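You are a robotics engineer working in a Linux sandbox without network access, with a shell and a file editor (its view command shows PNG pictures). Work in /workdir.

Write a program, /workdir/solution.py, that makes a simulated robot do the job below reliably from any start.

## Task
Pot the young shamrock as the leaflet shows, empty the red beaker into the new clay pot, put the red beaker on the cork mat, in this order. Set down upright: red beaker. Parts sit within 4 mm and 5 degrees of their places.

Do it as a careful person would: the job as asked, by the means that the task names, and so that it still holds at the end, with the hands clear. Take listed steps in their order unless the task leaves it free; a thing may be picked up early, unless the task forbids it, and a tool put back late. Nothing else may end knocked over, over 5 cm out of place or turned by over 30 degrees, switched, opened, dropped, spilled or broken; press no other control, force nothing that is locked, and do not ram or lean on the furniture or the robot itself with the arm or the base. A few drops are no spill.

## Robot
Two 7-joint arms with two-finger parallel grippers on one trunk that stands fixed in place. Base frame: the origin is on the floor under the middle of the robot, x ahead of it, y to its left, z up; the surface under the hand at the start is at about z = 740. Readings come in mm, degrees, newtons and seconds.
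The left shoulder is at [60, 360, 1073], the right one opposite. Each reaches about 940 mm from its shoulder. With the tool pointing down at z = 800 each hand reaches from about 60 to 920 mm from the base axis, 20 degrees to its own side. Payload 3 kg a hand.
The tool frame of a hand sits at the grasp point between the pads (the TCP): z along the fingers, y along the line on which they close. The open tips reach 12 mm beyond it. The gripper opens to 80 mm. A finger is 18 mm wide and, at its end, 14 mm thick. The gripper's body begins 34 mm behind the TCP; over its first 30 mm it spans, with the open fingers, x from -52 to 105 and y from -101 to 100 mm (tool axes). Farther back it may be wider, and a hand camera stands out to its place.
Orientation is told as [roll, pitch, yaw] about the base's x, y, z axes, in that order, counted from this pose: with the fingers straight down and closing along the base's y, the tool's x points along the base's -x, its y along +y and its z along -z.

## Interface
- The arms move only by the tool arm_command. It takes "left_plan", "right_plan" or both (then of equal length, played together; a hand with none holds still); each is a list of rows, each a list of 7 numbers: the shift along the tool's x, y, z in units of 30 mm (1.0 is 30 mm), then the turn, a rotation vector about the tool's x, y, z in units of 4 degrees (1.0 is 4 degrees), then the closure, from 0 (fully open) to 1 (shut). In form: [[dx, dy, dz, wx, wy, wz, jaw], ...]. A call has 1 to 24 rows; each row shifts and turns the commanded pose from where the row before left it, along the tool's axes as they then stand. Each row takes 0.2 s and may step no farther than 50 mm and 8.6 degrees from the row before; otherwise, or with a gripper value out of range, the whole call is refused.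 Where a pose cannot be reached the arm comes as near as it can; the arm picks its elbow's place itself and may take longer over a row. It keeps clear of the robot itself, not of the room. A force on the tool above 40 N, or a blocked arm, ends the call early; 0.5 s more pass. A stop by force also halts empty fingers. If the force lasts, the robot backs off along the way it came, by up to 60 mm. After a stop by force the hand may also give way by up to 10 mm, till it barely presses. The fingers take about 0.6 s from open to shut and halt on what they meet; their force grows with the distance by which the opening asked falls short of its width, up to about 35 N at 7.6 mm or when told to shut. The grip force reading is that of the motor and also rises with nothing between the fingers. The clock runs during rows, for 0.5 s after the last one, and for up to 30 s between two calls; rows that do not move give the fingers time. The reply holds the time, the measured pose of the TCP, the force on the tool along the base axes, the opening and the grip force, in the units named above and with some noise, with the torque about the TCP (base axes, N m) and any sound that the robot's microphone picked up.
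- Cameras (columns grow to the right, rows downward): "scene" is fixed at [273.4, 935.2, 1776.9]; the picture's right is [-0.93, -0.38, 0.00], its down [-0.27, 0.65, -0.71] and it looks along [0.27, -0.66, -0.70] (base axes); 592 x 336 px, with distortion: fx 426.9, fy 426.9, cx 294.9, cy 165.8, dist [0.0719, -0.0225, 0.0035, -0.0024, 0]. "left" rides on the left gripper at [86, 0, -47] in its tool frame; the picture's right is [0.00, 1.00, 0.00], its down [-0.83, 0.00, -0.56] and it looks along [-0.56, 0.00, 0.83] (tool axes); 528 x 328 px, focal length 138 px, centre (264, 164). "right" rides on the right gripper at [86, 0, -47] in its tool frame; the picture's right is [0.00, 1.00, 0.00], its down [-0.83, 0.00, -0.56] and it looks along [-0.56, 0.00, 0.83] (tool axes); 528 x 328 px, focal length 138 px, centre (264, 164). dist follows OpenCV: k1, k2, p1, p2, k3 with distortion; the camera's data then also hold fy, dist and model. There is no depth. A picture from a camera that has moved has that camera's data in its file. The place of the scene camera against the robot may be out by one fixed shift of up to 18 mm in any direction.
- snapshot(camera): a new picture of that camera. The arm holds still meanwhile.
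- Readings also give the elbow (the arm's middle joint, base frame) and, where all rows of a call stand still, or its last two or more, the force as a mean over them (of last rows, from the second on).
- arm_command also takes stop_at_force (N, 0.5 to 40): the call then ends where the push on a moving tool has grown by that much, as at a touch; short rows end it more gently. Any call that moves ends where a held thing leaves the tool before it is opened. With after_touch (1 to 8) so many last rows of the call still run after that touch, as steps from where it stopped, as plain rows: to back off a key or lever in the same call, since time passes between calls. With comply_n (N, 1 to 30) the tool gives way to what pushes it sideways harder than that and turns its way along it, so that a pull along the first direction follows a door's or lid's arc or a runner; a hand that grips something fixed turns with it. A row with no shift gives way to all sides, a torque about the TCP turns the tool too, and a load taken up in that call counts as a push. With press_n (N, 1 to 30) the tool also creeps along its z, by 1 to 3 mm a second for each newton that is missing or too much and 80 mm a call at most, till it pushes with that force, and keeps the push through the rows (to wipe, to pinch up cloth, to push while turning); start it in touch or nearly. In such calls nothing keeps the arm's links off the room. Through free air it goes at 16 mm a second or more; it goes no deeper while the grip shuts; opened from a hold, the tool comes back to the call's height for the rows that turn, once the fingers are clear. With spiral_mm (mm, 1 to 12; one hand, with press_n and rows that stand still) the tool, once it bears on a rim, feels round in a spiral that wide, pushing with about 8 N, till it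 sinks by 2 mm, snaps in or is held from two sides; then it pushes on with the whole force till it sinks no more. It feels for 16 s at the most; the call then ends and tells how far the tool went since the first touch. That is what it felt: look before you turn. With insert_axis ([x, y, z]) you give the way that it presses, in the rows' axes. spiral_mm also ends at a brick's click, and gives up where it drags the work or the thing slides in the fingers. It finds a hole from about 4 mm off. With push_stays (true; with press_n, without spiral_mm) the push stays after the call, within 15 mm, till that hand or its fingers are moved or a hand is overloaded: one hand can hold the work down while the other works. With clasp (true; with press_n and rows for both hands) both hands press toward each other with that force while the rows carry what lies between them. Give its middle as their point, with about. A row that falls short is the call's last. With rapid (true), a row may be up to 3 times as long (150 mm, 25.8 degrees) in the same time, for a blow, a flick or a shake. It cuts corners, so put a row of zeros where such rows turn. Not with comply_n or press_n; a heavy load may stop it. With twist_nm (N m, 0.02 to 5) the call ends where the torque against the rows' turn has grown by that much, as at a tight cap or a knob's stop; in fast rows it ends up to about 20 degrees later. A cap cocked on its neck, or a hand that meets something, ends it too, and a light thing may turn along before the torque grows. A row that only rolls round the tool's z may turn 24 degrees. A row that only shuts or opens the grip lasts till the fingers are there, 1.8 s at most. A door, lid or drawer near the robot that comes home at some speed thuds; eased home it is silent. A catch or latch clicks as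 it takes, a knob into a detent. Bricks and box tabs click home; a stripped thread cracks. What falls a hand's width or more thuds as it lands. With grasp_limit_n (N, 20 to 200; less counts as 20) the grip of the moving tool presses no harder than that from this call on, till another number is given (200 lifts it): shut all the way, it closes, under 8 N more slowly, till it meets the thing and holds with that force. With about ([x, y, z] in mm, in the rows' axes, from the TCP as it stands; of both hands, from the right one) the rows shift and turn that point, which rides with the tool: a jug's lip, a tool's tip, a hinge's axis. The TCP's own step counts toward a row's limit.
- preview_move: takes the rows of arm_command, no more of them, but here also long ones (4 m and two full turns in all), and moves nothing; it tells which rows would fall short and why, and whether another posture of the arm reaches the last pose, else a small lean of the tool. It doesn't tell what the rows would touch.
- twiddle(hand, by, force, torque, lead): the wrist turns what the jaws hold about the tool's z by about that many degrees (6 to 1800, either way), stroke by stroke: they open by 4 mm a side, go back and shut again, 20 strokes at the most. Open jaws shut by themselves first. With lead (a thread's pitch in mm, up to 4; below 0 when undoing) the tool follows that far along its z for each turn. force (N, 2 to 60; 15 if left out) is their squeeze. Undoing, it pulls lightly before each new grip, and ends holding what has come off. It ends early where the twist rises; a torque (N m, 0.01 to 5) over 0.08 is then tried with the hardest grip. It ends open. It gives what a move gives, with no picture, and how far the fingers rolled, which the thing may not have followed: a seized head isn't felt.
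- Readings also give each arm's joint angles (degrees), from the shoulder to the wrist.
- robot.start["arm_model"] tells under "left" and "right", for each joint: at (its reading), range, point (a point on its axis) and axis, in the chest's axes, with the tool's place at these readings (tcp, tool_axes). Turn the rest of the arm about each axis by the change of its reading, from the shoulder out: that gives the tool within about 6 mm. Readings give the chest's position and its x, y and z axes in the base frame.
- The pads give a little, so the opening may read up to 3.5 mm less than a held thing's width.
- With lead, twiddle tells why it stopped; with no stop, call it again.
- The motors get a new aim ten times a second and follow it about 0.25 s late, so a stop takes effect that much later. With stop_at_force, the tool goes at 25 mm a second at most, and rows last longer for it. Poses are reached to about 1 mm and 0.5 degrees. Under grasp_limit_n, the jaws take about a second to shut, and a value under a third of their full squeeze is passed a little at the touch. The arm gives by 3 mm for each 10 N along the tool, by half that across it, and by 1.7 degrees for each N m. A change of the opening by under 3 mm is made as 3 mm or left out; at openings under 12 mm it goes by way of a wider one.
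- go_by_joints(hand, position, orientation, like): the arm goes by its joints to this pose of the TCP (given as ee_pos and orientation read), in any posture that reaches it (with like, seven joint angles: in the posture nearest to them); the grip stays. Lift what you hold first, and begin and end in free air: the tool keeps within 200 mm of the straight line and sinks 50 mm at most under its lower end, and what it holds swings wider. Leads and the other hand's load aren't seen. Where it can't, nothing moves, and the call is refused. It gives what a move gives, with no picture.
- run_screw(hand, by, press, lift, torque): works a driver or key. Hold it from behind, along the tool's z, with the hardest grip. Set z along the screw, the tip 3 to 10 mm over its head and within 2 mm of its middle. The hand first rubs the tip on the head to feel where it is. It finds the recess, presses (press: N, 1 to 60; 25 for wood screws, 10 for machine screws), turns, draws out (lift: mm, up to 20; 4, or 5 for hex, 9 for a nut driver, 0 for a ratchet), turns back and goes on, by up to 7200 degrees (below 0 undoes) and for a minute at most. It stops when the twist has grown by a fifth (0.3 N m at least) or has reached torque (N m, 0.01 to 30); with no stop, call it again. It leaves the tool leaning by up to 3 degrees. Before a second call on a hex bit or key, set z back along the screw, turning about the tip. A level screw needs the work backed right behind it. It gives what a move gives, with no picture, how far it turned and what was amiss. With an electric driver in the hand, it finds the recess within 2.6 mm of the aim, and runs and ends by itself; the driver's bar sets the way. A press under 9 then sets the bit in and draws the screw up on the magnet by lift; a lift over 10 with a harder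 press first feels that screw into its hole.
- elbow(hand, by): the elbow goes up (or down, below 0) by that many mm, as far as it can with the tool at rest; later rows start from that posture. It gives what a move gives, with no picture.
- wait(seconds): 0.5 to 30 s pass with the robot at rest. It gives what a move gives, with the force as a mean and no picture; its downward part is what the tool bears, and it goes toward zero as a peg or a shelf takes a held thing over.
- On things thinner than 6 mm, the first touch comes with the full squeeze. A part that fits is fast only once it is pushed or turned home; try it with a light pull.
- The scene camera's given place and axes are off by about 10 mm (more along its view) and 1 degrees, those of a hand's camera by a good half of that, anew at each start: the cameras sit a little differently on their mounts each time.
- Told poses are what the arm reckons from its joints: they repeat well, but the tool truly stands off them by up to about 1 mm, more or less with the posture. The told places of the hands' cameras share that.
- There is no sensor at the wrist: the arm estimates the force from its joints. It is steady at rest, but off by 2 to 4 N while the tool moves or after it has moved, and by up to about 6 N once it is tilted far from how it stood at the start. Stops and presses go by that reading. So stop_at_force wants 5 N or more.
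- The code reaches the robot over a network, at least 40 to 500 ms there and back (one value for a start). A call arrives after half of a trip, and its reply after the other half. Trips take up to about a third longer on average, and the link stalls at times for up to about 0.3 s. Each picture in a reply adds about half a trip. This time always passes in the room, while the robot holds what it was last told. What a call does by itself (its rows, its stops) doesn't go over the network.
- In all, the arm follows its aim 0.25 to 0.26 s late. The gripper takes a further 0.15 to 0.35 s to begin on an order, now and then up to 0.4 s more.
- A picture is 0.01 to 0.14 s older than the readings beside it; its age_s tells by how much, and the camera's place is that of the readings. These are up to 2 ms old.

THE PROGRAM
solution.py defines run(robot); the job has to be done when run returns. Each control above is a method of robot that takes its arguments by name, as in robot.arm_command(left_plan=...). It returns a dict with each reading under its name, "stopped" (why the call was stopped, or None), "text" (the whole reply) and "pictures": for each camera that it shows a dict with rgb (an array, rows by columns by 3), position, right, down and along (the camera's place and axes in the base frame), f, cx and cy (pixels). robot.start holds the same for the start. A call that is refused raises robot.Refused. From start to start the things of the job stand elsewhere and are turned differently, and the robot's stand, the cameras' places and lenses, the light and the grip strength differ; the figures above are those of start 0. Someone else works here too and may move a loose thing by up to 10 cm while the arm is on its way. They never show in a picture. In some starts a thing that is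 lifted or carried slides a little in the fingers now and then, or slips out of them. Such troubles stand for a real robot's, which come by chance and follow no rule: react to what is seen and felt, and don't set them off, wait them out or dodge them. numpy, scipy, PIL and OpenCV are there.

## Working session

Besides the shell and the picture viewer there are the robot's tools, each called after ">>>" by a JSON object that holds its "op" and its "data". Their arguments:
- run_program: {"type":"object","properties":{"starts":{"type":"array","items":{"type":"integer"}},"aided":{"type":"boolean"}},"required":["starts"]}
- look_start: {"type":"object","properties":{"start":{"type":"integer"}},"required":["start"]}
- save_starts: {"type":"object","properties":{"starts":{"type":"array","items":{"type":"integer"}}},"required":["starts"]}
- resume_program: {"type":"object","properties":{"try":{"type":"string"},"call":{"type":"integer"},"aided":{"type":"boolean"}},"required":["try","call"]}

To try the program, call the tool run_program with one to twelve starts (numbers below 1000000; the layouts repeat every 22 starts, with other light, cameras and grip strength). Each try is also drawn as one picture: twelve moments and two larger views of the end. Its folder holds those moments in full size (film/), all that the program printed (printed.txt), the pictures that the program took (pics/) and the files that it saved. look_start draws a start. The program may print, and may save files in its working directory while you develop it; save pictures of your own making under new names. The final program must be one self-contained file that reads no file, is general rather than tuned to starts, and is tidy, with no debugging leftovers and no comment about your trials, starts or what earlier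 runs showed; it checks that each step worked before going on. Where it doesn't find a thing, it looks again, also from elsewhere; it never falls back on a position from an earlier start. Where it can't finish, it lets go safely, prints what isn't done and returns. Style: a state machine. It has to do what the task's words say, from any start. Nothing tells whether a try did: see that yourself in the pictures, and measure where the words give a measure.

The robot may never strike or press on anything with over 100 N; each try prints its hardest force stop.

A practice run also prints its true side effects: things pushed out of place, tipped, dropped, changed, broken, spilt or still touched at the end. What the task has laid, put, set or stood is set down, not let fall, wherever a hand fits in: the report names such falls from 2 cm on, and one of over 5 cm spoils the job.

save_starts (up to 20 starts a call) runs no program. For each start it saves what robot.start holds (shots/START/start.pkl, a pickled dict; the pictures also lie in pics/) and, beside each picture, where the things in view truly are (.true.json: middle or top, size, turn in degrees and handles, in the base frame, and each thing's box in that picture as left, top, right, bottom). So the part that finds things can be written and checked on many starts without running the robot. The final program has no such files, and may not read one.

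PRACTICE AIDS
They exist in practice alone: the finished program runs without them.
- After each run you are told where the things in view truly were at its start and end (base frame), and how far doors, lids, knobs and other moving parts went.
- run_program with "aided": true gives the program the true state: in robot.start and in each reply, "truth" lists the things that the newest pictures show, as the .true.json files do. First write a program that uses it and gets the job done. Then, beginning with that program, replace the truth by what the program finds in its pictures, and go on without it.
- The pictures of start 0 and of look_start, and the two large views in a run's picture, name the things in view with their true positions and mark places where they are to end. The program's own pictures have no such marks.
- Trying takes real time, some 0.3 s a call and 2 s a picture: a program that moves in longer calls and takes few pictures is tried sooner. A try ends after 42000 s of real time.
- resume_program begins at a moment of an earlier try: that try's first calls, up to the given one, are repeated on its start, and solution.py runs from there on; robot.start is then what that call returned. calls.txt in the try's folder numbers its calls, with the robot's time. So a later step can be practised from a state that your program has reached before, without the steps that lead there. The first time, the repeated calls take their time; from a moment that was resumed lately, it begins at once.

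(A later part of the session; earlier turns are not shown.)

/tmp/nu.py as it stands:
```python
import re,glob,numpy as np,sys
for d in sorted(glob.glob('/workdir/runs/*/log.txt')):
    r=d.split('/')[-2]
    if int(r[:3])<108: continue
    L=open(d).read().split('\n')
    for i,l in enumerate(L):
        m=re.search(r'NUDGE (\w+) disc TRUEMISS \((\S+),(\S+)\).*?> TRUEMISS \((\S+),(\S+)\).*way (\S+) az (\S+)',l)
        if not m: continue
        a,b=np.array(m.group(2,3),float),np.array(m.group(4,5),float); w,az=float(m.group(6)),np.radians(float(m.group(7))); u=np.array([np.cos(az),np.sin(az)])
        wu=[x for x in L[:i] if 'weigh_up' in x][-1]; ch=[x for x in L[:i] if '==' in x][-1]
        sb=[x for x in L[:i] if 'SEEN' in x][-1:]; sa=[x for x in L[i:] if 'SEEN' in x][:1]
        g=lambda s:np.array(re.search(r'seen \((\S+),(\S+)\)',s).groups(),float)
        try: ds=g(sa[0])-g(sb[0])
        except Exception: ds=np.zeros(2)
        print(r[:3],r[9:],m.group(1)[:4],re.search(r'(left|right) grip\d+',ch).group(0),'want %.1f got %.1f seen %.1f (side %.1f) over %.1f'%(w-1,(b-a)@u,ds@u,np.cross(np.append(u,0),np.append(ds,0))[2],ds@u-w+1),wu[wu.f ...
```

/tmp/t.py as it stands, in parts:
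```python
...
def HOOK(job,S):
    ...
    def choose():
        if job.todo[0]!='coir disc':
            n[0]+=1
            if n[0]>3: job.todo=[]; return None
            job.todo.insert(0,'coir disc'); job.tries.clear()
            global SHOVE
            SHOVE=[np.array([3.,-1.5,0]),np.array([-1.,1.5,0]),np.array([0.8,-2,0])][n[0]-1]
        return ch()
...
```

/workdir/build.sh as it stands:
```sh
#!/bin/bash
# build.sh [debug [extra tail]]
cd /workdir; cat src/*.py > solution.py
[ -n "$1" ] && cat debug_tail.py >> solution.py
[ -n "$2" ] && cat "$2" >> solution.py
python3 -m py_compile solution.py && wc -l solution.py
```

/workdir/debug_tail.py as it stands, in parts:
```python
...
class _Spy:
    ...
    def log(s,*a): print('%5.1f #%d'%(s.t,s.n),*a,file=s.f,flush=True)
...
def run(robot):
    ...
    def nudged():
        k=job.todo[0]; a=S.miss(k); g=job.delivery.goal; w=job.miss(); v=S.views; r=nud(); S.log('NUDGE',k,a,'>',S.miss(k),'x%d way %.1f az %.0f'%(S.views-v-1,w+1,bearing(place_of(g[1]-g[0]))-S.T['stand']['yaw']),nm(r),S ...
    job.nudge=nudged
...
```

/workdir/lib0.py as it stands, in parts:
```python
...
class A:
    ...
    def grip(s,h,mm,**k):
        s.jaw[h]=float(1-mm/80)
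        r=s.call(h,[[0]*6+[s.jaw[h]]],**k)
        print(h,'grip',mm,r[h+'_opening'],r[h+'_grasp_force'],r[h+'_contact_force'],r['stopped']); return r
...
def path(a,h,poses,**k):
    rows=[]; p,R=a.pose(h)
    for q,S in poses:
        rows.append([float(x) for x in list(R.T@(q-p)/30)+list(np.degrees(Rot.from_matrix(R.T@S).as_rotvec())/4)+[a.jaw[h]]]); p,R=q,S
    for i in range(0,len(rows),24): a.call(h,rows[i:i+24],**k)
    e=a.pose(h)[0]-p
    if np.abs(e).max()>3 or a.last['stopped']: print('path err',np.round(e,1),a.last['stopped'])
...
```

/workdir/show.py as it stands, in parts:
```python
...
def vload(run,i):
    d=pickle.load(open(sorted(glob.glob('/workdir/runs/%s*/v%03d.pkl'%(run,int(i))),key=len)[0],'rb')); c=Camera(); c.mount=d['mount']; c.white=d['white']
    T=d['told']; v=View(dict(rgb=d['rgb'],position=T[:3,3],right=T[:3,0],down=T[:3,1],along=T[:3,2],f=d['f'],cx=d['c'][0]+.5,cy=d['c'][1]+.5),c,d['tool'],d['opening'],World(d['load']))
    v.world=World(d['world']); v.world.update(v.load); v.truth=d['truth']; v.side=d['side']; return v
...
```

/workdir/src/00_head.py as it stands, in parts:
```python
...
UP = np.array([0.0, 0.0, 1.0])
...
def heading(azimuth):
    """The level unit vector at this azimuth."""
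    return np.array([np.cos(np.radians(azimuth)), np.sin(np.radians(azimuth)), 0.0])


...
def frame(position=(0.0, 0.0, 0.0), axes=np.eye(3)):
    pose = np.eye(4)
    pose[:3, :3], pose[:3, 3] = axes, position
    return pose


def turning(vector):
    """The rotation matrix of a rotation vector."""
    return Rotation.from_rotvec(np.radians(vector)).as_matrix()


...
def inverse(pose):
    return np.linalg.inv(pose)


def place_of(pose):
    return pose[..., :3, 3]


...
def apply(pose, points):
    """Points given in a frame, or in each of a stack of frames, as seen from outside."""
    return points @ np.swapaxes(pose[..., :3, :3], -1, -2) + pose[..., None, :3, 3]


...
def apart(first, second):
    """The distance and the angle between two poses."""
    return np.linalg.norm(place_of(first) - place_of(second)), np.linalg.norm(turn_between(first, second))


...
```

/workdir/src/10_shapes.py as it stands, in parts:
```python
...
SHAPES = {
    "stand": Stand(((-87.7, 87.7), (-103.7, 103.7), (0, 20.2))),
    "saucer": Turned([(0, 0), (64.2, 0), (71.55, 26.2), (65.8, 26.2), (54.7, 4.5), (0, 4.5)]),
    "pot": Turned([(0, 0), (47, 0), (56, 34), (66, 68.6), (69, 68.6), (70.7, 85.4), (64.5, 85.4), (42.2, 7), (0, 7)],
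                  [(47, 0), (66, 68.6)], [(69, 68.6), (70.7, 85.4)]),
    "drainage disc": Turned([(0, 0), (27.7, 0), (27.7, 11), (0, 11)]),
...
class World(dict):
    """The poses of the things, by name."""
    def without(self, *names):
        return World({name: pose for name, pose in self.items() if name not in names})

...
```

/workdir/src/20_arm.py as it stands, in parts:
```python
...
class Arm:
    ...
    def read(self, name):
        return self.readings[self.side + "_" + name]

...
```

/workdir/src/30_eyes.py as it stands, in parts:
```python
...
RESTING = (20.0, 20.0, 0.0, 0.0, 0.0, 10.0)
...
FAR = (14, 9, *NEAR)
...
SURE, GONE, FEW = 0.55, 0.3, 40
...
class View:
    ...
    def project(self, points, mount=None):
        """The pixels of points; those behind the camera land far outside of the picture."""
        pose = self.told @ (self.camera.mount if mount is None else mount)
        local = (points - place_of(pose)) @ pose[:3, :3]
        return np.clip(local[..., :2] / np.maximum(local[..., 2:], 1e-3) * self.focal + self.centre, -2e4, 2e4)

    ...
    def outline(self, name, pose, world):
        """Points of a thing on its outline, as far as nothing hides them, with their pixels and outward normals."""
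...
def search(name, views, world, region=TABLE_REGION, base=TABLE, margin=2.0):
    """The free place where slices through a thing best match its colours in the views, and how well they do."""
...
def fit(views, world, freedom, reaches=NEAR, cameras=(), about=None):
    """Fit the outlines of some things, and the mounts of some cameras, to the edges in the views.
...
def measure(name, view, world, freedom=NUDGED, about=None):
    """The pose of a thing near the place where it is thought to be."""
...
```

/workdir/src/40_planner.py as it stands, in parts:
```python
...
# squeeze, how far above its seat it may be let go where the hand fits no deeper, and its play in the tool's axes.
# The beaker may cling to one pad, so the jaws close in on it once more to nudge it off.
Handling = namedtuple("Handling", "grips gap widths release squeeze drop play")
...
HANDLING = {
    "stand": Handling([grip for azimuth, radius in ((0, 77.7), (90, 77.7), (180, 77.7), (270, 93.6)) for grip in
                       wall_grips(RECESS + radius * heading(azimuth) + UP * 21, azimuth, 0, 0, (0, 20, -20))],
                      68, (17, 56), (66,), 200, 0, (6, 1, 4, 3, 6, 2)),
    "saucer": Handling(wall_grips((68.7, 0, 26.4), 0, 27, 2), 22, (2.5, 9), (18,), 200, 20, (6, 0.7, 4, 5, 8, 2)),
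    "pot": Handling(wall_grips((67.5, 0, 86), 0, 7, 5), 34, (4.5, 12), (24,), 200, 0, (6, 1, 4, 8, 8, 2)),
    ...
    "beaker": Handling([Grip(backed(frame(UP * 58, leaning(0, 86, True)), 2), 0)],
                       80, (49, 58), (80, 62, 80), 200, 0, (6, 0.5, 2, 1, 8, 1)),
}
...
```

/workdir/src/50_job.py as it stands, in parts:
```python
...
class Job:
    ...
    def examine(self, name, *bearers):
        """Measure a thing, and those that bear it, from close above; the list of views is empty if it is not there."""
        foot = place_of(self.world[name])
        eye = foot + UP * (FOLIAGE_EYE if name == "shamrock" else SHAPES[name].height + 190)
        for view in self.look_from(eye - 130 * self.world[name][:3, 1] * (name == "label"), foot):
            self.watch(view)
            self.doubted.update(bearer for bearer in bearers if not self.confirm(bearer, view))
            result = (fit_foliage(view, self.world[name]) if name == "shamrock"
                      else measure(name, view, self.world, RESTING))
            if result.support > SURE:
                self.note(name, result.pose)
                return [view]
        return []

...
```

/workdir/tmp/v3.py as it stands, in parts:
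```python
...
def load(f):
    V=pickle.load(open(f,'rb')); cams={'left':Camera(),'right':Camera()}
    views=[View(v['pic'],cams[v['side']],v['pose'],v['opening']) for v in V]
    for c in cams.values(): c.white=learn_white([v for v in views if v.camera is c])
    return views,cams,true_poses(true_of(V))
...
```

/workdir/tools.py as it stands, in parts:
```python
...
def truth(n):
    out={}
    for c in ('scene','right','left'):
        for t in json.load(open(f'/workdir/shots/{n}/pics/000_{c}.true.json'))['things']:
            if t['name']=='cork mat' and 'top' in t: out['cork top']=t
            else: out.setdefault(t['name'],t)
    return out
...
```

View /workdir/tmp/a.png

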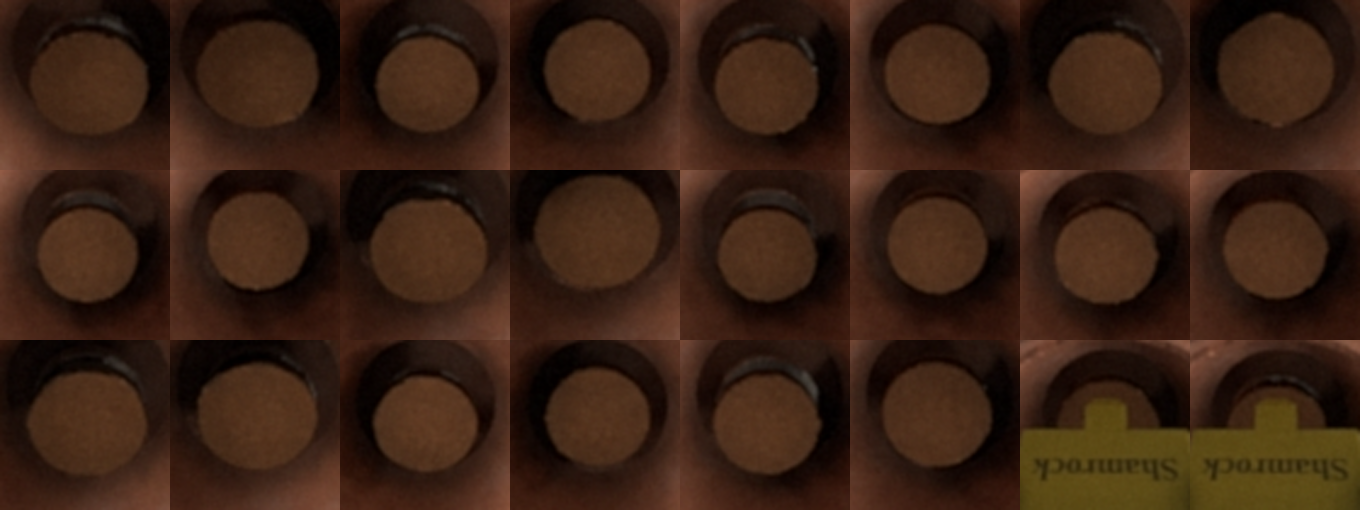

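```bash
cd /workdir; sed -n 44,72p src/30_eyes.py; cat > /tmp/nu4.py <<'EOF'
import re,glob,sys
sys.path.insert(0,'/workdir')
from show import *
r=sys.argv[1]; L=open('/workdir/runs/%s/log.txt'%r).read().split('\n')
V={'rest':lambda k,v,w:measure(k,v,w,RESTING),'fixed':lambda k,v,w:fit([v],w,{k:RESTING})[k],'fixedfar':lambda k,v,w:fit([v],w,{k:RESTING},FAR)[k]}
for name,F in V.items():
  E=[];print(name)
  for i,l in enumerate(L):
    m=re.search(r'NUDGE (\w+ disc).* x(\d+) way (\S+) az (\S+)',l)
    if not m: continue
    k=m.group(1); n=int(m.group(2)); last=max(int(x) for y in L[:i] for x in re.findall(r' v(\d+) ',y)); out=''; e=[]
    for q in range(last+1,last+n+2):
        v=vload(r,str(q)); w=v.world.without('label'); f=F(k,v,w); u=heading(float(m.group(4))+v.truth['stand']['yaw'])[:2]
        t=np.array(v.truth[k]['centre'][:2]); e.append((place_of(f.pose)[:2]-t)@u); out+=' s%.2f e%.1f'%(f.support,e[-1])
    print(' ',out); E+=list(np.array(e[1:])-e[0])
  print(name,np.mean(E).round(2),np.std(E).round(2))
EOF
python3 /tmp/nu4.py 122_start340
```

```text
LEAFLET_REGION = ((840.0, 1200.0), (-660.0, 660.0))

# How far a fit may shift and turn a pose along and about its own axes.
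RESTING = (20.0, 20.0, 0.0, 0.0, 0.0, 10.0)
NUDGED = (3.0, 3.0, 0.0, 0.0, 0.0, 1.0)
MOUNTED = (4.0, 4.0, 8.0, 0.6, 0.6, 0.6)

# How many pixels from an outline its edges are looked for, round by round.
NEAR = (6, 4, 2, 1.5)
FAR = (14, 9, *NEAR)
WIDE = (32, 22, *FAR)

# The radius of the shamrock's leaves as seen from straight above, all the way round from its x axis.
FOLIAGE = (43.1, 43.4, 46.0, 49.2, 44.6, 36.5, 39.9, 44.7, 44.6, 46.8, 49.2, 47.0, 42.3, 37.9, 41.2, 41.6, 42.9, 44.0,
           46.4, 43.3, 39.9, 41.7, 42.3, 43.6, 46.8, 47.5, 44.5, 37.7, 38.1, 42.9, 42.4, 43.5, 45.0, 48.4, 40.5, 40.4)

# Heights above the shamrock's foot: of its lowest leaf, of its widest part, and of the camera that looks down on it.
LOWEST_LEAF, FOLIAGE_HEIGHT, FOLIAGE_EYE = 38.0, 80.0, 240.0

# The holes in the drainage disc, and the height at which the beaker's brim shows from just above it.
HOLES = np.vstack([ring(0, 0, 1), ring(16, 0, 6)])
BRIM = 140.6

# A measured pose, the share of what was looked at that bears it out, and how many points of it were in sight.
Fit = namedtuple("Fit", "pose support count")
SURE, GONE, FEW = 0.55, 0.3, 40

# How near to a camera an edge is still of use, and the weight of a fit's first guess against the edges.
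NEAREST, PRIOR = 30.0, 10.0
rest
   s0.85 e-1.1 s0.79 e-0.9 s0.54 e-2.9 s0.51 e-3.1 s0.71 e-0.9
   s0.90 e0.5 s0.85 e-0.2 s0.82 e-1.7 s0.96 e-0.8
   s0.86 e-2.3 s0.91 e-2.4 s0.84 e-2.3 s0.88 e-2.1
   s0.69 e0.2 s0.61 e-2.9 s0.70 e-0.5 s0.67 e-0.7 s0.74 e-2.3
   s0.89 e-2.1 s0.96 e-1.6 s1.00 e-1.8 s1.00 e-1.8 s0.99 e-1.2
   s0.85 e-0.7 s0.55 e-3.6 s0.66 e-1.0
   s0.96 e-1.6 s0.99 e-1.9
   s0.94 e-2.2 s0.91 e-2.1 s0.85 e-1.3
   s0.88 e-0.7 s0.73 e-0.2
   s0.80 e-1.5 s0.86 e-0.0 s0.84 e-1.2 s0.88 e-1.5
   s0.89 e-0.4 s0.76 e-1.1 s0.83 e-1.8 s0.80 e-2.3 s0.86 e-2.5
   s1.00 e3.9 s1.00 e3.5 s1.00 e4.1
rest -0.58 1.15
fixed
   s0.89 e-0.9 s0.76 e-1.2 s0.52 e-2.8 s0.53 e-3.8 s0.72 e-1.1
   s0.90 e0.4 s0.88 e-0.3 s0.80 e-1.4 s0.94 e-0.8
   s0.86 e-2.2 s0.91 e-2.3 s0.84 e-2.2 s0.86 e-2.0
   s0.68 e0.2 s0.65 e-3.1 s0.70 e-0.3 s0.68 e-0.7 s0.70 e-2.2
   s0.77 e-1.8 s0.92 e-1.2 s1.00 e-1.7 s0.99 e-1.7 s0.98 e-1.0
   s0.60 e-4.1 s0.69 e-4.1 s0.52 e-2.1
   s0.98 e-1.6 s0.92 e-1.5
   s0.90 e-2.1 s0.90 e-1.7 s0.84 e-1.1
   s0.85 e-0.7 s0.75 e0.0
   s0.77 e-1.3 s0.89 e0.0 s0.82 e-1.0 s0.85 e-1.4
   s0.91 e-0.6 s0.76 e-0.9 s0.74 e-1.3 s0.79 e-2.0 s0.83 e-2.0
   s1.00 e3.9 s1.00 e3.5 s1.00 e4.1
fixed -0.38 1.15
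fixedfar
   s0.89 e-0.9 s0.77 e-1.2 s0.52 e-2.8 s0.53 e-3.8 s0.72 e-1.1
   s0.87 e0.4 s0.88 e-0.3 s0.80 e-1.4 s0.94 e-0.8
   s0.86 e-2.2 s0.91 e-2.3 s0.84 e-2.2 s0.86 e-2.0
   s0.68 e0.2 s0.65 e-3.1 s0.71 e-0.3 s0.67 e-0.8 s0.69 e-2.2
   s0.77 e-1.7 s0.92 e-1.2 s1.00 e-1.7 s0.99 e-1.7 s0.98 e-1.1
   s0.59 e-4.1 s0.67 e-4.0 s0.52 e-2.1
   s0.98 e-1.6 s0.92 e-1.6
   s0.90 e-2.1 s0.90 e-1.7 s0.84 e-1.1
   s0.86 e-0.7 s0.75 e0.0
   s0.76 e-1.3 s0.86 e0.0 s0.82 e-1.0 s0.85 e-1.4
   s0.91 e-0.6 s0.76 e-0.9 s0.74 e-1.3 s0.79 e-2.1 s0.83 e-2.0
   s1.00 e3.9 s1.00 e3.5 s1.00 e4.1
fixedfar -0.4 1.15
```

```bash
cd /workdir; cat > /tmp/nu5.py <<'EOF'
import re,glob,sys
sys.path.insert(0,'/workdir')
from show import *
for d in sorted(glob.glob('/workdir/runs/*/log.txt')):
  r=d.split('/')[-2]
  if int(r[:3])<109: continue
  L=open(d).read().split('\n')
  for i,l in enumerate(L):
    m=re.search(r'NUDGE (\w+ disc).*way (\S+) az (\S+)',l)
    if not m: continue
    k=m.group(1); x=[x for x in L[:i] if 'weigh_up' in x][-1]; ch=[x for x in L[:i] if '==' in x][-1]; q=int(re.search(r' v(\d+) ',x).group(1))
    v=vload(r,str(q)); u=heading(float(m.group(3))+v.truth['stand']['yaw']); f=measure('label',v,v.load,HANDLING['label'].play,v.tool); P=f.pose if f.support>SURE else v.load['label']; t=v.truth['label']
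    c=apply(P,UP[None]*22)[0]-t['centre']; n=inverse(v.tool)@P
    print(r[:3],r[9:],k[:4],re.search(r'(l|r)\w+ grip(\d+)',ch).groups(),'s%.2f/%d'%(f.support,f.count),'est-true along %.1f z %.1f'%(c@u,c[2]),'tilt %.1f/%s'%(np.degrees(np.arccos(P[2,2])),t['tilt']),'foot %.1f'%(apply(P,SHAPES['label'].skin)[:,2].min()-t['foot_top_z'][0]))
print(t)
EOF
python3 /tmp/nu5.py; grep -n '"label"' src/10_shapes.py; grep -n "LABEL_RISE =\|SEATS =" -A3 src/10_shapes.py; grep -n '"coir disc"' src/10_shapes.py
```

```text
109 312 coir ('r', '8') s1.00/104 est-true along -0.7 z -0.0 tilt 28.3/26 foot -0.3
109 316 coir ('l', '0') s0.90/140 est-true along -0.6 z 0.7 tilt 27.5/27 foot 0.2
109 317 drai ('r', '7') s0.99/104 est-true along 0.1 z -0.1 tilt 27.6/26 foot 0.4
109 319 drai ('r', '8') s1.00/96 est-true along 0.9 z 1.3 tilt 26.3/24 foot 1.7
112 317 coir ('l', '3') s0.95/122 est-true along 1.2 z -1.7 tilt 27.1/30 foot -2.2
112 317 coir ('l', '0') s0.94/129 est-true along -0.1 z -0.5 tilt 28.2/28 foot 0.2
112 322 coir ('r', '7') s1.00/101 est-true along -1.3 z -0.5 tilt 28.2/26 foot 0.2
112 322 coir ('r', '8') s0.96/95 est-true along 0.5 z -0.3 tilt 27.4/26 foot 0.2
113 326 drai ('r', '8') s0.99/98 est-true along 0.5 z -0.8 tilt 28.9/27 foot -0.1
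113 327 coir ('l', '7') s0.86/118 est-true along 2.5 z 0.9 tilt 28.7/25 foot 1.6
113 327 coir ('l', '4') s0.96/142 est-true along 0.1 z -0.3 tilt 28.3/29 foot -0.6
119 327 coir ('l', '0') s0.85/148 est-true along 0.3 z 0.5 tilt 27.8/28 foot 0.1
119 330 drai ('r', '8') s0.99/98 est-true along -0.5 z 0.1 tilt 28.2/27 foot 0.7
119 331 coir ('r', '7') s0.99/91 est-true along -0.5 z -0.1 tilt 28.5/26 foot 0.6
120 333 coir ('l', '0') s0.91/120 est-true along 0.1 z 0.1 tilt 27.8/28 foot -0.4
120 336 drai ('r', '8') s0.99/116 est-true along -2.7 z -0.5 tilt 28.4/27 foot 0.2
121 339 drai ('r', '7') s0.97/116 est-true along -1.5 z -0.5 tilt 27.8/26 foot 0.1
121 340 coir ('r', '8') s0.97/96 est-true along -0.8 z 0.9 tilt 32.0/31 foot 1.2
121 340 coir ('r', '8') s0.95/94 est-true along -1.2 z -0.1 tilt 27.9/26 foot 0.5
121 340 coir ('r', '8') s0.93/95 est-true along -0.3 z 0.0 tilt 31.9/31 foot 0.3
121 340 coir ('r', '8') s0.99/96 est-true along -0.2 z 0.4 tilt 29.0/27 foot 0.2
122 340 coir ('r', '8') s0.99/96 est-true along -1.1 z 0.1 tilt 31.9/30 foot 0.4
122 340 coir ('r', '8') s1.00/96 est-true along -0.6 z 0.5 tilt 28.2/27 foot 0.1
122 340 coir ('r', '8') s0.98/95 est-true along -1.4 z 0.5 tilt 27.8/26 foot 1.1
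122 340 coir ('r', '7') s1.00/98 est-true along -1.0 z 0.5 tilt 27.9/25 foot 1.1
122 340 coir ('r', '8') s0.85/95 est-true along -1.2 z -0.1 tilt 28.3/26 foot 0.5
122 340 coir ('r', '7') s0.94/98 est-true along -1.6 z -0.6 tilt 27.9/26 foot 0.0
122 340 coir ('r', '8') s1.00/95 est-true along -1.9 z 0.1 tilt 28.2/25 foot 0.7
122 340 coir ('r', '8') s0.98/95 est-true along -1.3 z -0.3 tilt 28.1/26 foot 0.4
122 340 coir ('r', '7') s0.99/98 est-true along -1.1 z -0.5 tilt 28.2/27 foot 0.1
122 340 coir ('r', '8') s0.96/94 est-true along -1.0 z -0.8 tilt 28.1/26 foot -0.2
122 340 coir ('r', '7') s1.00/101 est-true along -1.5 z 0.4 tilt 23.8/22 foot 0.4
122 340 coir ('r', '4') s0.82/124 est-true along -0.4 z 0.9 tilt 28.5/29 foot 0.6
{'name': 'yellow name label', 'centre': [833.0, -115.0, 855.0], 'size': [56.0, 4.0, 44.0], 'yaw': 37.0, 'tilt': 29, 'foot_top_z': [835.0, 875.0]}
70:    "label": Boxes(((-27.7, 27.7), (-2, 2), (14, 43.4)), ((-7, 7), (-2, 2), (0, 14))),
83:SEATS["label"] = frame(SLOT - UP * 14)
81:SEATS = {name: frame(RECESS + UP * height) for name, height in
82-         {"saucer": 6.0, "pot": 11.5, "drainage disc": 19.0, "coir disc": 31.0, "shamrock": 44.0}.items()}
83-SEATS["label"] = frame(SLOT - UP * 14)
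84:LABEL_RISE = 7.0
85-
86-# The gripper in its tool frame: housing, connector, camera and the camera's stalk.
87-PALM = [((-20, 20), (-100, 100), (-60, -34)), ((-28, 28), (-102, 102), (-155, -60)),
67:    "coir disc": Turned([(0, 0), (27.7, 0), (27.7, 12), (0, 12)]),
82:         {"saucer": 6.0, "pot": 11.5, "drainage disc": 19.0, "coir disc": 31.0, "shamrock": 44.0}.items()}
```

```bash
cd /workdir; cat > /tmp/nu6.py <<'EOF'
import re,glob,sys
sys.path.insert(0,'/workdir')
from show import *
ims=[]
for d in sorted(glob.glob('/workdir/runs/*/log.txt')):
  r=d.split('/')[-2]
  if int(r[:3])<109: continue
  L=open(d).read().split('\n')
  for i,l in enumerate(L):
    m=re.search(r'NUDGE (\w+ disc).*way (\S+) az (\S+)',l)
    if not m: continue
    k=m.group(1); x=[x for x in L[:i] if 'weigh_up' in x][-1]; ch=[x for x in L[:i] if '==' in x][-1]; q=int(re.search(r' v(\d+) ',x).group(1)); g=int(re.search(r'grip(\d+)',ch).group(1))
    v=vload(r,str(q)); u=heading(float(m.group(3))+v.truth['stand']['yaw']); t=v.truth['label']; out=''
    f=measure('label',v,v.load,HANDLING['label'].play,v.tool); N=v.tool@inverse(HANDLING['label'].grips[g].tool)
    f2=fit([v],World(label=N),{'label':(3,.5,1,.5,1.5,1)},about=v.tool)['label']
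    Pt=frame(t['centre'],turning(np.cross(UP,u)*t['tilt']))
    for P in (f.pose,N,f2.pose): 
        c=apply(P,UP[None]*5)[0]-apply(Pt,UP[None]*-16.7)[0]; out+=' | %.1f %.1f t%.1f'%(c@u,c[2],np.degrees(np.arccos(P[2,2]))-t['tilt'])
    print(r[:3],r[9:],g,out)
    if len(ims)<4 and r[:3]=='122' and len(ims)<3 or g==4 and r[:3]=='122':
        im=cv2.resize(v.rgb.astype(np.uint8),None,fx=3,fy=3,interpolation=cv2.INTER_CUBIC)
        for P,col in((f.pose,(255,0,0)),(N,(0,255,255))):
            for p in v.outline('label',P,v.load)[1]: cv2.circle(im,tuple(((p+.5)*3-.5).round().astype(int)),1,col,-1)
        c=(v.project(apply(N,UP[None]*22))[0]*3).astype(int); ims.append(cv2.copyMakeBorder(im,200,200,200,200,0)[c[1]+50:c[1]+350,c[0]+30:c[0]+370])
cv2.imwrite('tmp/a.png',np.hstack(ims)[...,::-1])
EOF
python3 /tmp/nu6.py
```

```text
109 312 8  | -1.5 0.0 t2.3 | -0.0 -0.2 t0.2 | -0.8 -0.1 t0.9
109 316 0  | -0.9 0.5 t0.5 | -0.5 -0.1 t0.2 | -0.5 0.2 t0.3
109 317 7  | -0.4 -0.2 t1.6 | 0.6 0.8 t0.3 | 1.2 0.4 t0.7
109 319 8  | 0.2 1.3 t2.3 | -1.6 2.1 t2.4 | 0.7 1.8 t2.3
112 317 3  | 1.8 -2.3 t-2.9 | 1.2 -0.1 t-0.3 | 0.4 -0.1 t-0.4
112 317 0  | -0.3 -0.7 t0.2 | 0.6 -1.3 t-0.1 | 0.1 -1.0 t-0.0
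112 322 7  | -2.0 -0.5 t2.2 | -0.5 0.1 t0.1 | -0.4 -0.1 t0.5
112 322 8  | -0.0 -0.4 t1.4 | 0.1 0.4 t0.4 | 1.1 0.2 t0.8
113 326 8  | -0.1 -0.8 t1.9 | 0.7 -1.4 t0.0 | 0.0 -1.4 t0.6
113 327 7  | 1.4 1.1 t3.7 | 0.8 6.1 t2.5 | 5.0 4.8 t1.7
113 327 4  | 0.1 -0.6 t-0.7 | 1.3 -0.7 t-0.2 | -0.1 -0.5 t-0.2
119 327 0  | 0.3 0.2 t-0.2 | 0.2 -0.9 t0.2 | 1.0 -0.4 t0.3
119 330 8  | -1.0 -0.0 t1.2 | -1.1 0.1 t0.1 | -0.6 -0.1 t0.5
119 331 7  | -1.3 -0.0 t2.5 | 0.2 -0.3 t0.2 | -0.3 -0.2 t0.7
120 333 0  | 0.1 -0.2 t-0.2 | -0.3 -0.2 t0.2 | 0.0 -0.2 t0.2
120 336 8  | -3.1 -0.6 t1.4 | -2.1 -0.9 t0.0 | -3.2 -0.8 t0.7
121 339 7  | -2.1 -0.5 t1.8 | -1.0 -0.1 t0.7 | -1.0 -0.3 t1.1
121 340 8  | -1.2 0.8 t1.0 | -0.0 0.1 t-0.3 | -1.1 0.4 t0.2
121 340 8  | -1.9 -0.1 t1.9 | -0.2 -0.9 t0.0 | -1.7 -0.7 t0.6
121 340 8  | -0.7 -0.1 t0.9 | -0.5 0.0 t-0.3 | -0.2 -0.1 t0.0
121 340 8  | -0.9 0.4 t2.0 | 0.9 -0.2 t-0.1 | -0.5 0.0 t0.5
122 340 8  | -1.7 0.2 t1.9 | -0.9 -0.8 t0.4 | -2.0 -0.6 t0.8
122 340 8  | -1.0 0.4 t1.2 | 0.1 0.3 t-0.4 | -0.5 0.4 t0.1
122 340 8  | -2.0 0.5 t1.8 | -0.3 0.1 t-0.2 | -1.4 0.2 t0.4
122 340 7  | -1.9 0.6 t2.9 | -0.2 0.3 t0.7 | -1.1 0.4 t1.3
122 340 8  | -2.0 -0.1 t2.3 | -0.1 -1.1 t0.2 | -2.0 -0.8 t0.9
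122 340 7  | -2.2 -0.6 t1.9 | -1.4 -1.3 t1.0 | -2.6 -1.0 t1.3
122 340 8  | -2.9 0.2 t3.2 | -0.8 -0.6 t0.3 | -2.5 -0.5 t1.0
122 340 8  | -2.0 -0.3 t2.1 | -0.1 -0.9 t0.1 | -1.6 -0.7 t0.7
122 340 7  | -1.6 -0.6 t1.2 | -0.9 -0.5 t-0.6 | -0.9 -0.7 t-0.1
122 340 8  | -1.6 -0.8 t2.1 | -0.1 -1.9 t0.0 | -1.9 -1.7 t0.5
122 340 7  | -2.1 0.3 t1.8 | -0.9 0.1 t-0.6 | -1.3 0.0 t-0.0
122 340 4  | -0.4 0.6 t-0.5 | -1.7 0.2 t-0.2 | -0.1 -0.0 t-0.2
```

View /workdir/tmp/a.png

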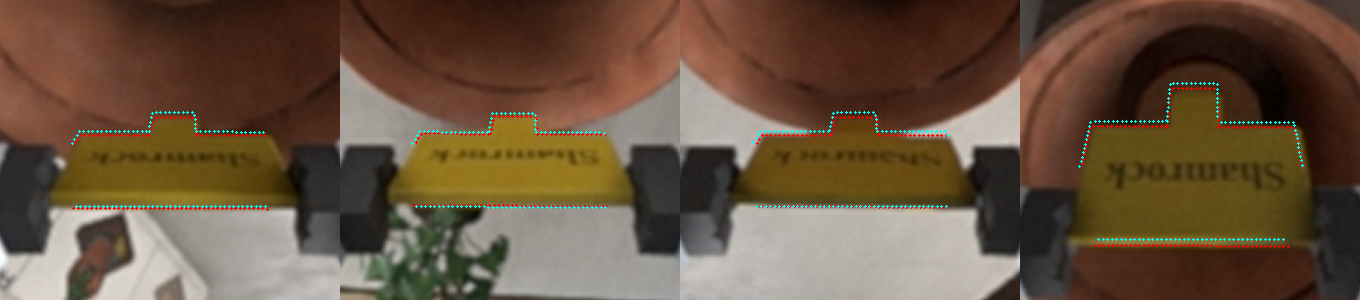

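```bash
cd /workdir; cp tmp/bak120/40_planner.py tmp/bak120/50_job.py src/ 2>/dev/null || ls tmp/bak120; diff -rq tmp/bak120 src; cat > /tmp/e.py <<'EOF'
import sys; sys.path.insert(0,'/workdir'); from ed import *
sub('src/50_job.py','''        if result.support > SURE:
            standing = upright''','''        # The label may be seen at so flat an angle that only a clear slide tells more than the grip does.
        if result.support > SURE and (name != "label" or apart(result.pose, view.load[name])[0] > 3):
            standing = upright''')
EOF
python3 /tmp/e.py; sed -i 's/n\[0\]>3/n[0]>5/; s/np.array(\[0.8,-2,0\])\]/np.array([0.8,-2,0]),np.array([2.,2,0]),np.array([-1.5,-1,0])]/' /tmp/t.py; ./build.sh debug /tmp/t.py
```

```text
1887 solution.py
```

>>> {"op": "resume_program", "data": {"try": "121_start340", "call": 170, "aided": true}}

```text
start 340: the program ran to its end; ended at 965 s after 335 calls; force stops 0; side effects: none; picture: runs/123_start340/film.png
truly, at the start (base frame, mm): wooden pot stand middle [811.0, -80.0, 750.0], turned -161.0 degrees; yellow name label middle [648.0, -86.0, 769.0], turned -95.0 degrees; glazed saucer middle [614.0, 257.0, 753.0], turned -95.0 degrees; new clay pot middle [815.0, 277.0, 783.0], turned 168.0 degrees; drainage disc middle [599.0, 392.0, 746.0], turned 75.0 degrees; coir disc middle [842.0, 442.0, 747.0], turned 24.0 degrees; young shamrock middle [781.0, -320.0, 763.0], turned 138.0 degrees; red beaker middle [557.0, -79.0, 810.0], turned -76.0 degrees; cork mat top [616.0, -222.0, 745.0], turned -95.0 degrees; first young leaf tuft middle [755.0, -307.0, 830.0], turned to 0.0 degrees (shut -45.0, open 60.0); fifth young leaf tuft middle [785.0, -293.0, 834.0], turned to 0.0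 degrees (shut -45.0, open 60.0); second young leaf tuft middle [763.0, -341.0, 834.0], turned to 0.0 degrees (shut -45.0, open 60.0); third young leaf tuft middle [795.0, -342.0, 838.0], turned to 0.0 degrees (shut -45.0, open 60.0); fourth young leaf tuft middle [807.0, -315.0, 836.0], turned to 0.0 degrees (shut -45.0, open 60.0)
truly, at the end (base frame, mm): wooden pot stand middle [811.0, -80.0, 750.0], turned -161.0 degrees; yellow name label middle [653.0, -81.0, 769.0], turned -96.0 degrees; glazed saucer middle [817.0, -96.0, 760.0], turned -153.0 degrees; new clay pot middle [816.0, -95.0, 795.0], turned 142.0 degrees; coir disc middle [817.0, -94.0, 777.0], turned 91.0 degrees; young shamrock middle [781.0, -320.0, 763.0], turned 138.0 degrees; red beaker middle [560.0, 121.0, 810.0], turned -76.0 degrees; cork mat top [616.0, -222.0, 745.0], turned -95.0 degrees
truly, parts that move: first young leaf tuft turns from -45 (shut) to 60 (open) degrees: 0 at the start, 0 to 0 on the way, 0 at the end; fifth young leaf tuft turns from -45 (shut) to 60 (open) degrees: 0 at the start, 0 to 0 on the way, 0 at the end; second young leaf tuft turns from -45 (shut) to 60 (open) degrees: 0 at the start, 0 to 0 on the way, 0 at the end; third young leaf tuft turns from -45 (shut) to 60 (open) degrees: 0 at the start, 0 to 0 on the way, 0 at the end; fourth young leaf tuft turns from -45 (shut) to 60 (open) degrees: 0 at the start, 0 to 0 on the way, 0 at the end
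```

```bash
cd /workdir; grep "choose\|NUDGE\|SEEN\|MOVED label\|DABS\|STOP" runs/123_start340/log.txt | sed -E 's/TRUEMISS //g; s/ tilt0//g' | cut -c1-120; python3 /tmp/nu.py 2>/dev/null | grep "^123" | cut -c1-90
```

```text
347.1 #0 choose == coir disc: label right grip8 cost12  (0s cpu)
383.6 #20 NUDGE coir disc (-2.1,-0.5) z771 > (0.5,0.8) z771 x-1 way 3.6 az 22 divert (0.2,-0.2) z752
393.3 #25 DABS 1 [-0.8 -0.1] tilt 0
412.0 #35 SEEN coir disc 1.2 seen (1.4,0.2) (0.5,0.8) z771 yaw -161
412.0 #35 choose == coir disc: label right grip8 cost12  (0s cpu)
455.4 #61 NUDGE coir disc (0.5,0.8) z771 > (1.7,-1.8) z771 x-1 way 2.9 az 284 divert (0.2,-0.2) z752
465.3 #66 DABS 1 [-0.4  0.3] tilt 1
484.3 #76 SEEN coir disc 1.0 seen (1.9,-2.0) (1.7,-1.8) z771 yaw -161
484.3 #76 choose == coir disc: label right grip8 cost10  (0s cpu)
528.7 #99 NUDGE coir disc (1.7,-1.8) z771 > (-2.4,1.7) z771 x-1 way 5.1 az 132 divert (0.2,-0.2) z752
543.5 #105 DABS 1 [-0.5 -0. ] tilt 1
561.6 #115 SEEN coir disc 0.7 seen (-1.4,1.6) (-2.4,1.7) z771 yaw -161
561.6 #115 choose == coir disc: label right grip8 cost14  (0s cpu)
600.4 #137 NUDGE coir disc (-2.4,1.7) z771 > (0.5,-2.4) z771 x-1 way 3.9 az 292 divert (0.2,-0.2) z752
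610.3 #142 DABS 1 [-0.2  0.2] tilt 1
628.5 #152 SEEN coir disc 1.6 seen (0.4,-2.8) (0.5,-2.4) z771 yaw -161
628.5 #152 choose == coir disc: label right grip8 cost14  (0s cpu)
670.1 #175 NUDGE coir disc (0.5,-2.4) z771 > (1.1,2.6) z771 x-1 way 4.6 az 82 divert (0.2,-0.2) z752
683.3 #181 DABS 1 [0.1 0. ] tilt 1
701.3 #191 SEEN coir disc 1.7 seen (1.7,2.7) (1.1,2.6) z771 yaw -161
701.3 #191 choose == coir disc: label right grip8 cost21  (1s cpu)
739.5 #211 NUDGE coir disc (1.1,2.6) z771 > (-0.5,-2.1) z771 x-1 way 4.9 az 253 divert (0.2,-0.2) z752
750.4 #216 DABS 1 [-0.  -0.9] tilt 1
769.2 #226 SEEN coir disc 2.6 seen (-0.6,-2.6) (-0.5,-2.1) z771 yaw -161
769.2 #226 choose == coir disc: label right grip8 cost11  (0s cpu)
812.6 #249 NUDGE coir disc (-0.5,-2.1) z771 > (-3.3,2.1) z771 x-1 way 3.5 az 120 divert (0.2,-0.2) z752
827.3 #255 DABS 1 [-0.2 -0.2] tilt 0
846.0 #265 SEEN coir disc 2.8 seen (-3.0,2.2) (-3.3,2.1) z771 yaw -161
846.0 #265 choose == coir disc: beaker left grip0 cost4 ASIDE [560. 120. 740.] (2s cpu)
903.4 #300 SEEN coir disc 2.8 seen (-3.0,2.2) (-3.3,2.1) z771 yaw -161
903.4 #300 choose == coir disc: label right grip7 cost9  (1s cpu)
938.7 #321 NUDGE coir disc (-3.3,2.1) z771 > (-1.1,-0.8) z771 x-1 way 3.7 az 304 divert (0.2,-0.2) z752
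947.8 #326 DABS 1 [-0.3  0.4] tilt 0
959.4 #333 SEEN coir disc 1.1 seen (-1.0,-1.1) (-1.1,-0.8) z771 yaw -161
123 340 coir right grip8 want 2.6 got 2.9 seen 0.0 (side 0.0) over -2.6 o55.0 priore(-0.3,
123 340 coir right grip8 want 1.9 got 2.8 seen 2.3 (side -0.0) over 0.4 o55.0 priore(-0.8,
123 340 coir right grip8 want 4.1 got 5.3 seen 4.9 (side 0.0) over 0.8 o55.0 priore(-0.1,-
123 340 coir right grip8 want 2.9 got 4.9 seen 4.8 (side 0.0) over 1.9 o55.0 priore(0.3,-0
123 340 coir right grip8 want 3.6 got 5.0 seen 5.6 (side -0.5) over 2.0 o55.0 priore(-0.3,
123 340 coir right grip8 want 3.9 got 5.0 seen 5.7 (side -0.6) over 1.8 o55.0 priore(0.7,-
123 340 coir right grip8 want 2.5 got 5.0 seen 5.4 (side -0.3) over 2.9 o55.0 priore(-0.7,
123 340 coir right grip7 want 2.7 got 3.6 seen 3.9 (side -0.2) over 1.2 o55.0 priore(0.3,0
```

```bash
cd /workdir; python3 /tmp/nu.py 2>/dev/null | grep -v "^12[23]" | cut -c1-64; grep -n 'disc": Turned' src/10_shapes.py; python3 - <<'EOF'
import pickle
d=pickle.load(open('/workdir/runs/121_start340/v012.pkl','rb'))
for k in ('coir disc','drainage disc','label'): print(d['truth'][k])
EOF
```

```text
108 308 coir right grip8 want 2.7 got 4.1 seen 0.0 (side -0.0) o
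108 310 coir left grip3 want 3.1 got 2.1 seen 0.0 (side 0.0) ove
108 314 drai right grip7 want 2.6 got 2.0 seen 0.0 (side -0.0) o
108 314 coir right grip8 want 3.1 got 5.0 seen 0.0 (side -0.0) o
109 312 coir right grip8 want 3.3 got 4.5 seen 5.4 (side 0.0) ov
109 316 coir left grip0 want 5.0 got 6.4 seen 6.5 (side -0.4) ov
109 317 drai right grip7 want 2.6 got 2.2 seen 2.2 (side 0.3) ov
109 319 drai right grip8 want 3.1 got 2.2 seen 2.2 (side 0.1) ov
112 317 coir left grip3 want 3.3 got 0.0 seen 0.3 (side 0.0) ove
112 317 coir left grip0 want 2.5 got 2.1 seen 1.7 (side 0.0) ove
112 322 coir right grip7 want 3.1 got 6.1 seen 6.7 (side 0.1) ov
112 322 coir right grip8 want 4.7 got 4.1 seen 4.1 (side -0.5) o
113 326 drai right grip8 want 2.5 got 3.1 seen 2.5 (side 0.4) ov
113 327 coir left grip7 want 5.0 got 5.0 seen 4.2 (side 0.2) ove
113 327 coir left grip4 want 3.2 got 1.2 seen 1.6 (side -0.0) ov
119 327 coir left grip0 want 3.9 got 4.0 seen 3.5 (side -0.2) ov
119 330 drai right grip8 want 3.1 got 2.0 seen 2.0 (side -0.1) o
119 331 coir right grip7 want 3.3 got 5.7 seen 5.9 (side -0.2) o
120 333 coir left grip0 want 3.8 got 2.1 seen 2.1 (side 0.1) ove
120 336 drai right grip8 want 3.3 got 3.2 seen 3.0 (side -0.1) o
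121 339 drai right grip7 want 2.6 got 3.6 seen 3.8 (side 0.8) ov
121 340 coir right grip8 want 2.6 got 5.0 seen 5.9 (side 0.3) ov
121 340 coir right grip8 want 2.7 got 5.4 seen 5.9 (side 0.1) ov
121 340 coir right grip8 want 2.3 got 4.5 seen 5.2 (side 0.3) ov
121 340 coir right grip8 want 2.1 got 5.0 seen 5.5 (side 0.1) ov
66:    "drainage disc": Turned([(0, 0), (27.7, 0), (27.7, 11), (0, 11)]),
67:    "coir disc": Turned([(0, 0), (27.7, 0), (27.7, 12), (0, 12)]),
{'name': 'coir disc', 'centre': [842.0, 442.0, 747.0], 'size': [56.0, 56.0, 13.0], 'yaw': 24.0, 'tilt': 0, 'foot_top_z': [740.0, 753.0]}
{'name': 'drainage disc', 'centre': [599.0, 392.0, 746.0], 'size': [56.0, 56.0, 12.0], 'yaw': 75.0, 'tilt': 0, 'foot_top_z': [740.0, 752.0]}
{'name': 'yellow name label', 'centre': [648.0, -86.0, 769.0], 'size': [56.0, 4.0, 44.0], 'yaw': -95.0, 'tilt': 0, 'foot_top_z': [747.0, 791.0]}
```

```bash
cd /workdir; sed -i "s/w=job.miss(); v=S.views; r=nud(); S.log('NUDGE',k,a,'>',S.miss(k),'x%d way %.1f az %.0f'%(S.views-v-1,w+1,/w=job.miss(); r=nud(); S.log('NUDGE',k,a,'>',S.miss(k),'way %.1f az %.0f'%(w+1,/" debug_tail.py; cp -r src tmp/bak123; for d in runs/1{08,09,12,13,19,20,21}_start*; do grep -E "MOVED beaker|REL beak" $d/log.txt | sed "s|^|${d:5} |" | cut -c1-150; done | awk '/MOVED/{print; m=1; next} {n++; if(m) print; m=0} END{print n" releases"}'
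```

```text
108_start311 534.6 #257    MOVED beaker [623.0, -261.0, 818.0] [-4.  4. -2.] yaw 0.0 tilt 0 arm_command tcp [ -1.   2. -12.] -> [ -2.   2. -12.]
108_start311 539.3 #260 REL beak g0 o53.6 t4 -4.2 -0.4 3.1 > -9.7 0.9 1.1
109_start312 512.1 #257    MOVED beaker [590.0, -290.0, 816.0] [-14.  -2.   0.] yaw 13.0 tilt 0 arm_command tcp [ -2.   2. -12.] -> [ -2.   2. -12.]
109_start312 513.2 #258    MOVED beaker [576.0, -292.0, 816.0] [8. 6. 0.] yaw 3.0 tilt 0 arm_command tcp [ 12.   4. -12.] -> [ 12.   4. -12.]
109_start312 516.3 #260 REL beak g0 o53.1 t0 0.8 -0.8 1.1 > -5.8 2.0 1.1
109_start313 736.5 #309    MOVED beaker [657.0, -371.0, 833.0] [ -5.   4. -17.] yaw 0.0 tilt 1 arm_command tcp [ -5.   6. -31.] -> [ -6.   6. -31.]
109_start313 741.9 #312 REL beak g0 o51.6 t5 4.4 -1.1 18.1 > -1.1 0.7 1.1
109_start317 558.0 #253    MOVED beaker [609.0, -381.0, 832.0] [  3.   6. -15.] yaw 0.0 tilt 1 arm_command tcp [  4.   8. -35.] -> [  4.   8. -35.]
109_start317 562.5 #256 REL beak g0 o51.9 t4 5.2 0.0 17.1 > -1.9 -0.7 1.1
113_start327 879.0 #411    MOVED beaker [562.0, 182.0, 812.0] [-9.  3. -2.] yaw 4.0 tilt 0 arm_command tcp [ -3.  -4. -23.] -> [ -3.  -4. -23.]
113_start327 880.4 #412    MOVED beaker [553.0, 185.0, 810.0] [ 4. -5.  0.] yaw -1.0 tilt 0 arm_command tcp [  6.  -7. -21.] -> [  6.  -7. -21.]
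113_start327 883.7 #414 REL beak g0 o52.4 t4 2.8 -0.0 2.1 > -2.1 -2.1 0.1
113_start327 1122.3 #500    MOVED beaker [562.0, 182.0, 819.0] [-6. 12. -8.] yaw 20.0 tilt 1 arm_command tcp [ -4.  -4. -26.] -> [ -4.  -4. -26.]
113_start327 1123.5 #501    MOVED beaker [556.0, 194.0, 811.0] [ 6. -8. -1.] yaw 1.0 tilt 0 arm_command tcp [  2. -16. -18.] -> [  2. -16. -18.]
113_start327 1127.0 #503 REL beak g0 o52.1 t4 2.8 0.0 5.1 > 5.7 -2.8 -3.9
113_start328 714.0 #314    MOVED beaker [582.0, 201.0, 811.0] [-8. 11. -1.] yaw -14.0 tilt 0 arm_command tcp [-4. -0. -9.] -> [ -4.  -1. -10.]
113_start328 715.4 #315    MOVED beaker [574.0, 212.0, 810.0] [-1. -9.  0.] yaw -2.0 tilt 0 arm_command tcp [  4. -12.  -9.] -> [  4. -12.  -9.]
113_start328 719.1 #317 REL beak g0 o53.5 t4 2.0 -1.0 1.1 > -7.0 -3.0 0.1
113_start328 862.8 #373    MOVED beaker [611.0, -318.0, 817.0] [-2.  3. -1.] yaw 0.0 tilt 1 arm_command tcp [ -3.   1. -15.] -> [ -4.   1. -16.]
113_start328 867.7 #376 REL beak g0 o53.3 t3 2.9 0.5 2.1 > 0.6 0.2 1.1
119_start327 657.1 #333    MOVED beaker [561.0, 182.0, 815.0] [-3. -7. -4.] yaw 1.0 tilt 2 arm_command tcp [ -3.  -4. -23.] -> [ -3.  -4. -23.]
119_start327 661.9 #336 REL beak g0 o52.4 t4 2.1 -0.7 3.1 > -3.5 0.7 -1.9
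119_start327 845.8 #426    MOVED beaker [779.0, -383.0, 817.0] [-13.  -1.  -1.] yaw 13.0 tilt 0 arm_command tcp [ -1.   2. -12.] -> [ -1.   2. -12.]
119_start327 847.2 #427    MOVED beaker [766.0, -384.0, 816.0] [6. 6. 0.] yaw -2.0 tilt 1 arm_command tcp [ 12.   3. -11.] -> [ 12.   3. -11.]
119_start327 850.7 #429 REL beak g0 o53.2 t2 -0.3 -1.0 2.1 > -7.6 2.5 1.1
120_start333 561.0 #283    MOVED beaker [626.0, -265.0, 817.0] [ 7. 13. -1.] yaw -15.0 tilt 0 arm_command tcp [ -1.   3. -13.] -> [ -1.   3. -13.]
120_start333 562.2 #284    MOVED beaker [633.0, -252.0, 816.0] [-9. -5.  0.] yaw -2.0 tilt 0 arm_command tcp [ -8. -10. -12.] -> [ -8. -10. -12.]
120_start333 565.4 #286 REL beak g0 o52.5 t2 0.8 -0.1 2.1 > -7.0 -2.7 1.1
120_start334 459.9 #225    MOVED beaker [582.0, 181.0, 812.0] [ 7. -3. -2.] yaw 0.0 tilt 0 arm_command tcp [ -3.   1. -15.] -> [ -3.  -0. -15.]
120_start334 464.8 #228 REL beak g0 o51.9 t7 1.7 -1.5 2.1 > 9.2 -0.4 0.1
121_start337 534.5 #265    MOVED beaker [591.0, -212.0, 821.0] [ 9.  9. -5.] yaw 10.0 tilt 0 arm_command tcp [ -4.   3. -22.] -> [ -4.   3. -22.]
121_start337 535.8 #266    MOVED beaker [600.0, -203.0, 816.0] [-5. -9.  0.] yaw 2.0 tilt 0 arm_command tcp [-13.  -6. -17.] -> [-13.  -6. -17.]
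121_start337 539.1 #268 REL beak g0 o52.5 t4 2.8 -0.3 6.1 > 6.3 -2.2 1.1
121_start340 977.0 #494    MOVED beaker [617.0, -222.0, 817.0] [ 3. 13.  0.] yaw -11.0 tilt 3 arm_command tcp [ -2.   1. -12.] -> [ -2.   1. -12.]
121_start340 978.4 #495    MOVED beaker [620.0, -209.0, 817.0] [-8. -8. -1.] yaw -2.0 tilt 0 arm_command tcp [ -5. -12. -12.] -> [ -5. -12. -12.]
121_start340 981.6 #497 REL beak g0 o52.7 t3 1.0 -1.1 2.1 > -6.0 -2.4 1.1
121_start340 1020.8 #527    MOVED beaker [617.0, -223.0, 816.0] [-15.   3.   0.] yaw 18.0 tilt 0 arm_command tcp [ -1.   4. -13.] -> [ -1.   4. -13.]
121_start340 1022.1 #528    MOVED beaker [602.0, -220.0, 816.0] [9. 4. 0.] yaw 1.0 tilt 0 arm_command tcp [ 14.   0. -13.] -> [ 14.   0. -12.]
121_start340 1025.5 #530 REL beak g0 o52.7 t1 1.1 -0.8 1.1 > -7.8 1.7 1.1
61 releases
```

```bash
cd /workdir; cat > /tmp/e.py <<'EOF'
import sys; sys.path.insert(0,'/workdir'); from ed import *
sub('src/40_planner.py','(80, 62, 80), 200','(80, 62, 80, 62, 80), 200','so the jaws close in on it once more to nudge it off','so the jaws close in on it again to nudge it off')
EOF
python3 /tmp/e.py; ./build.sh debug
```

```text
1858 solution.py
```

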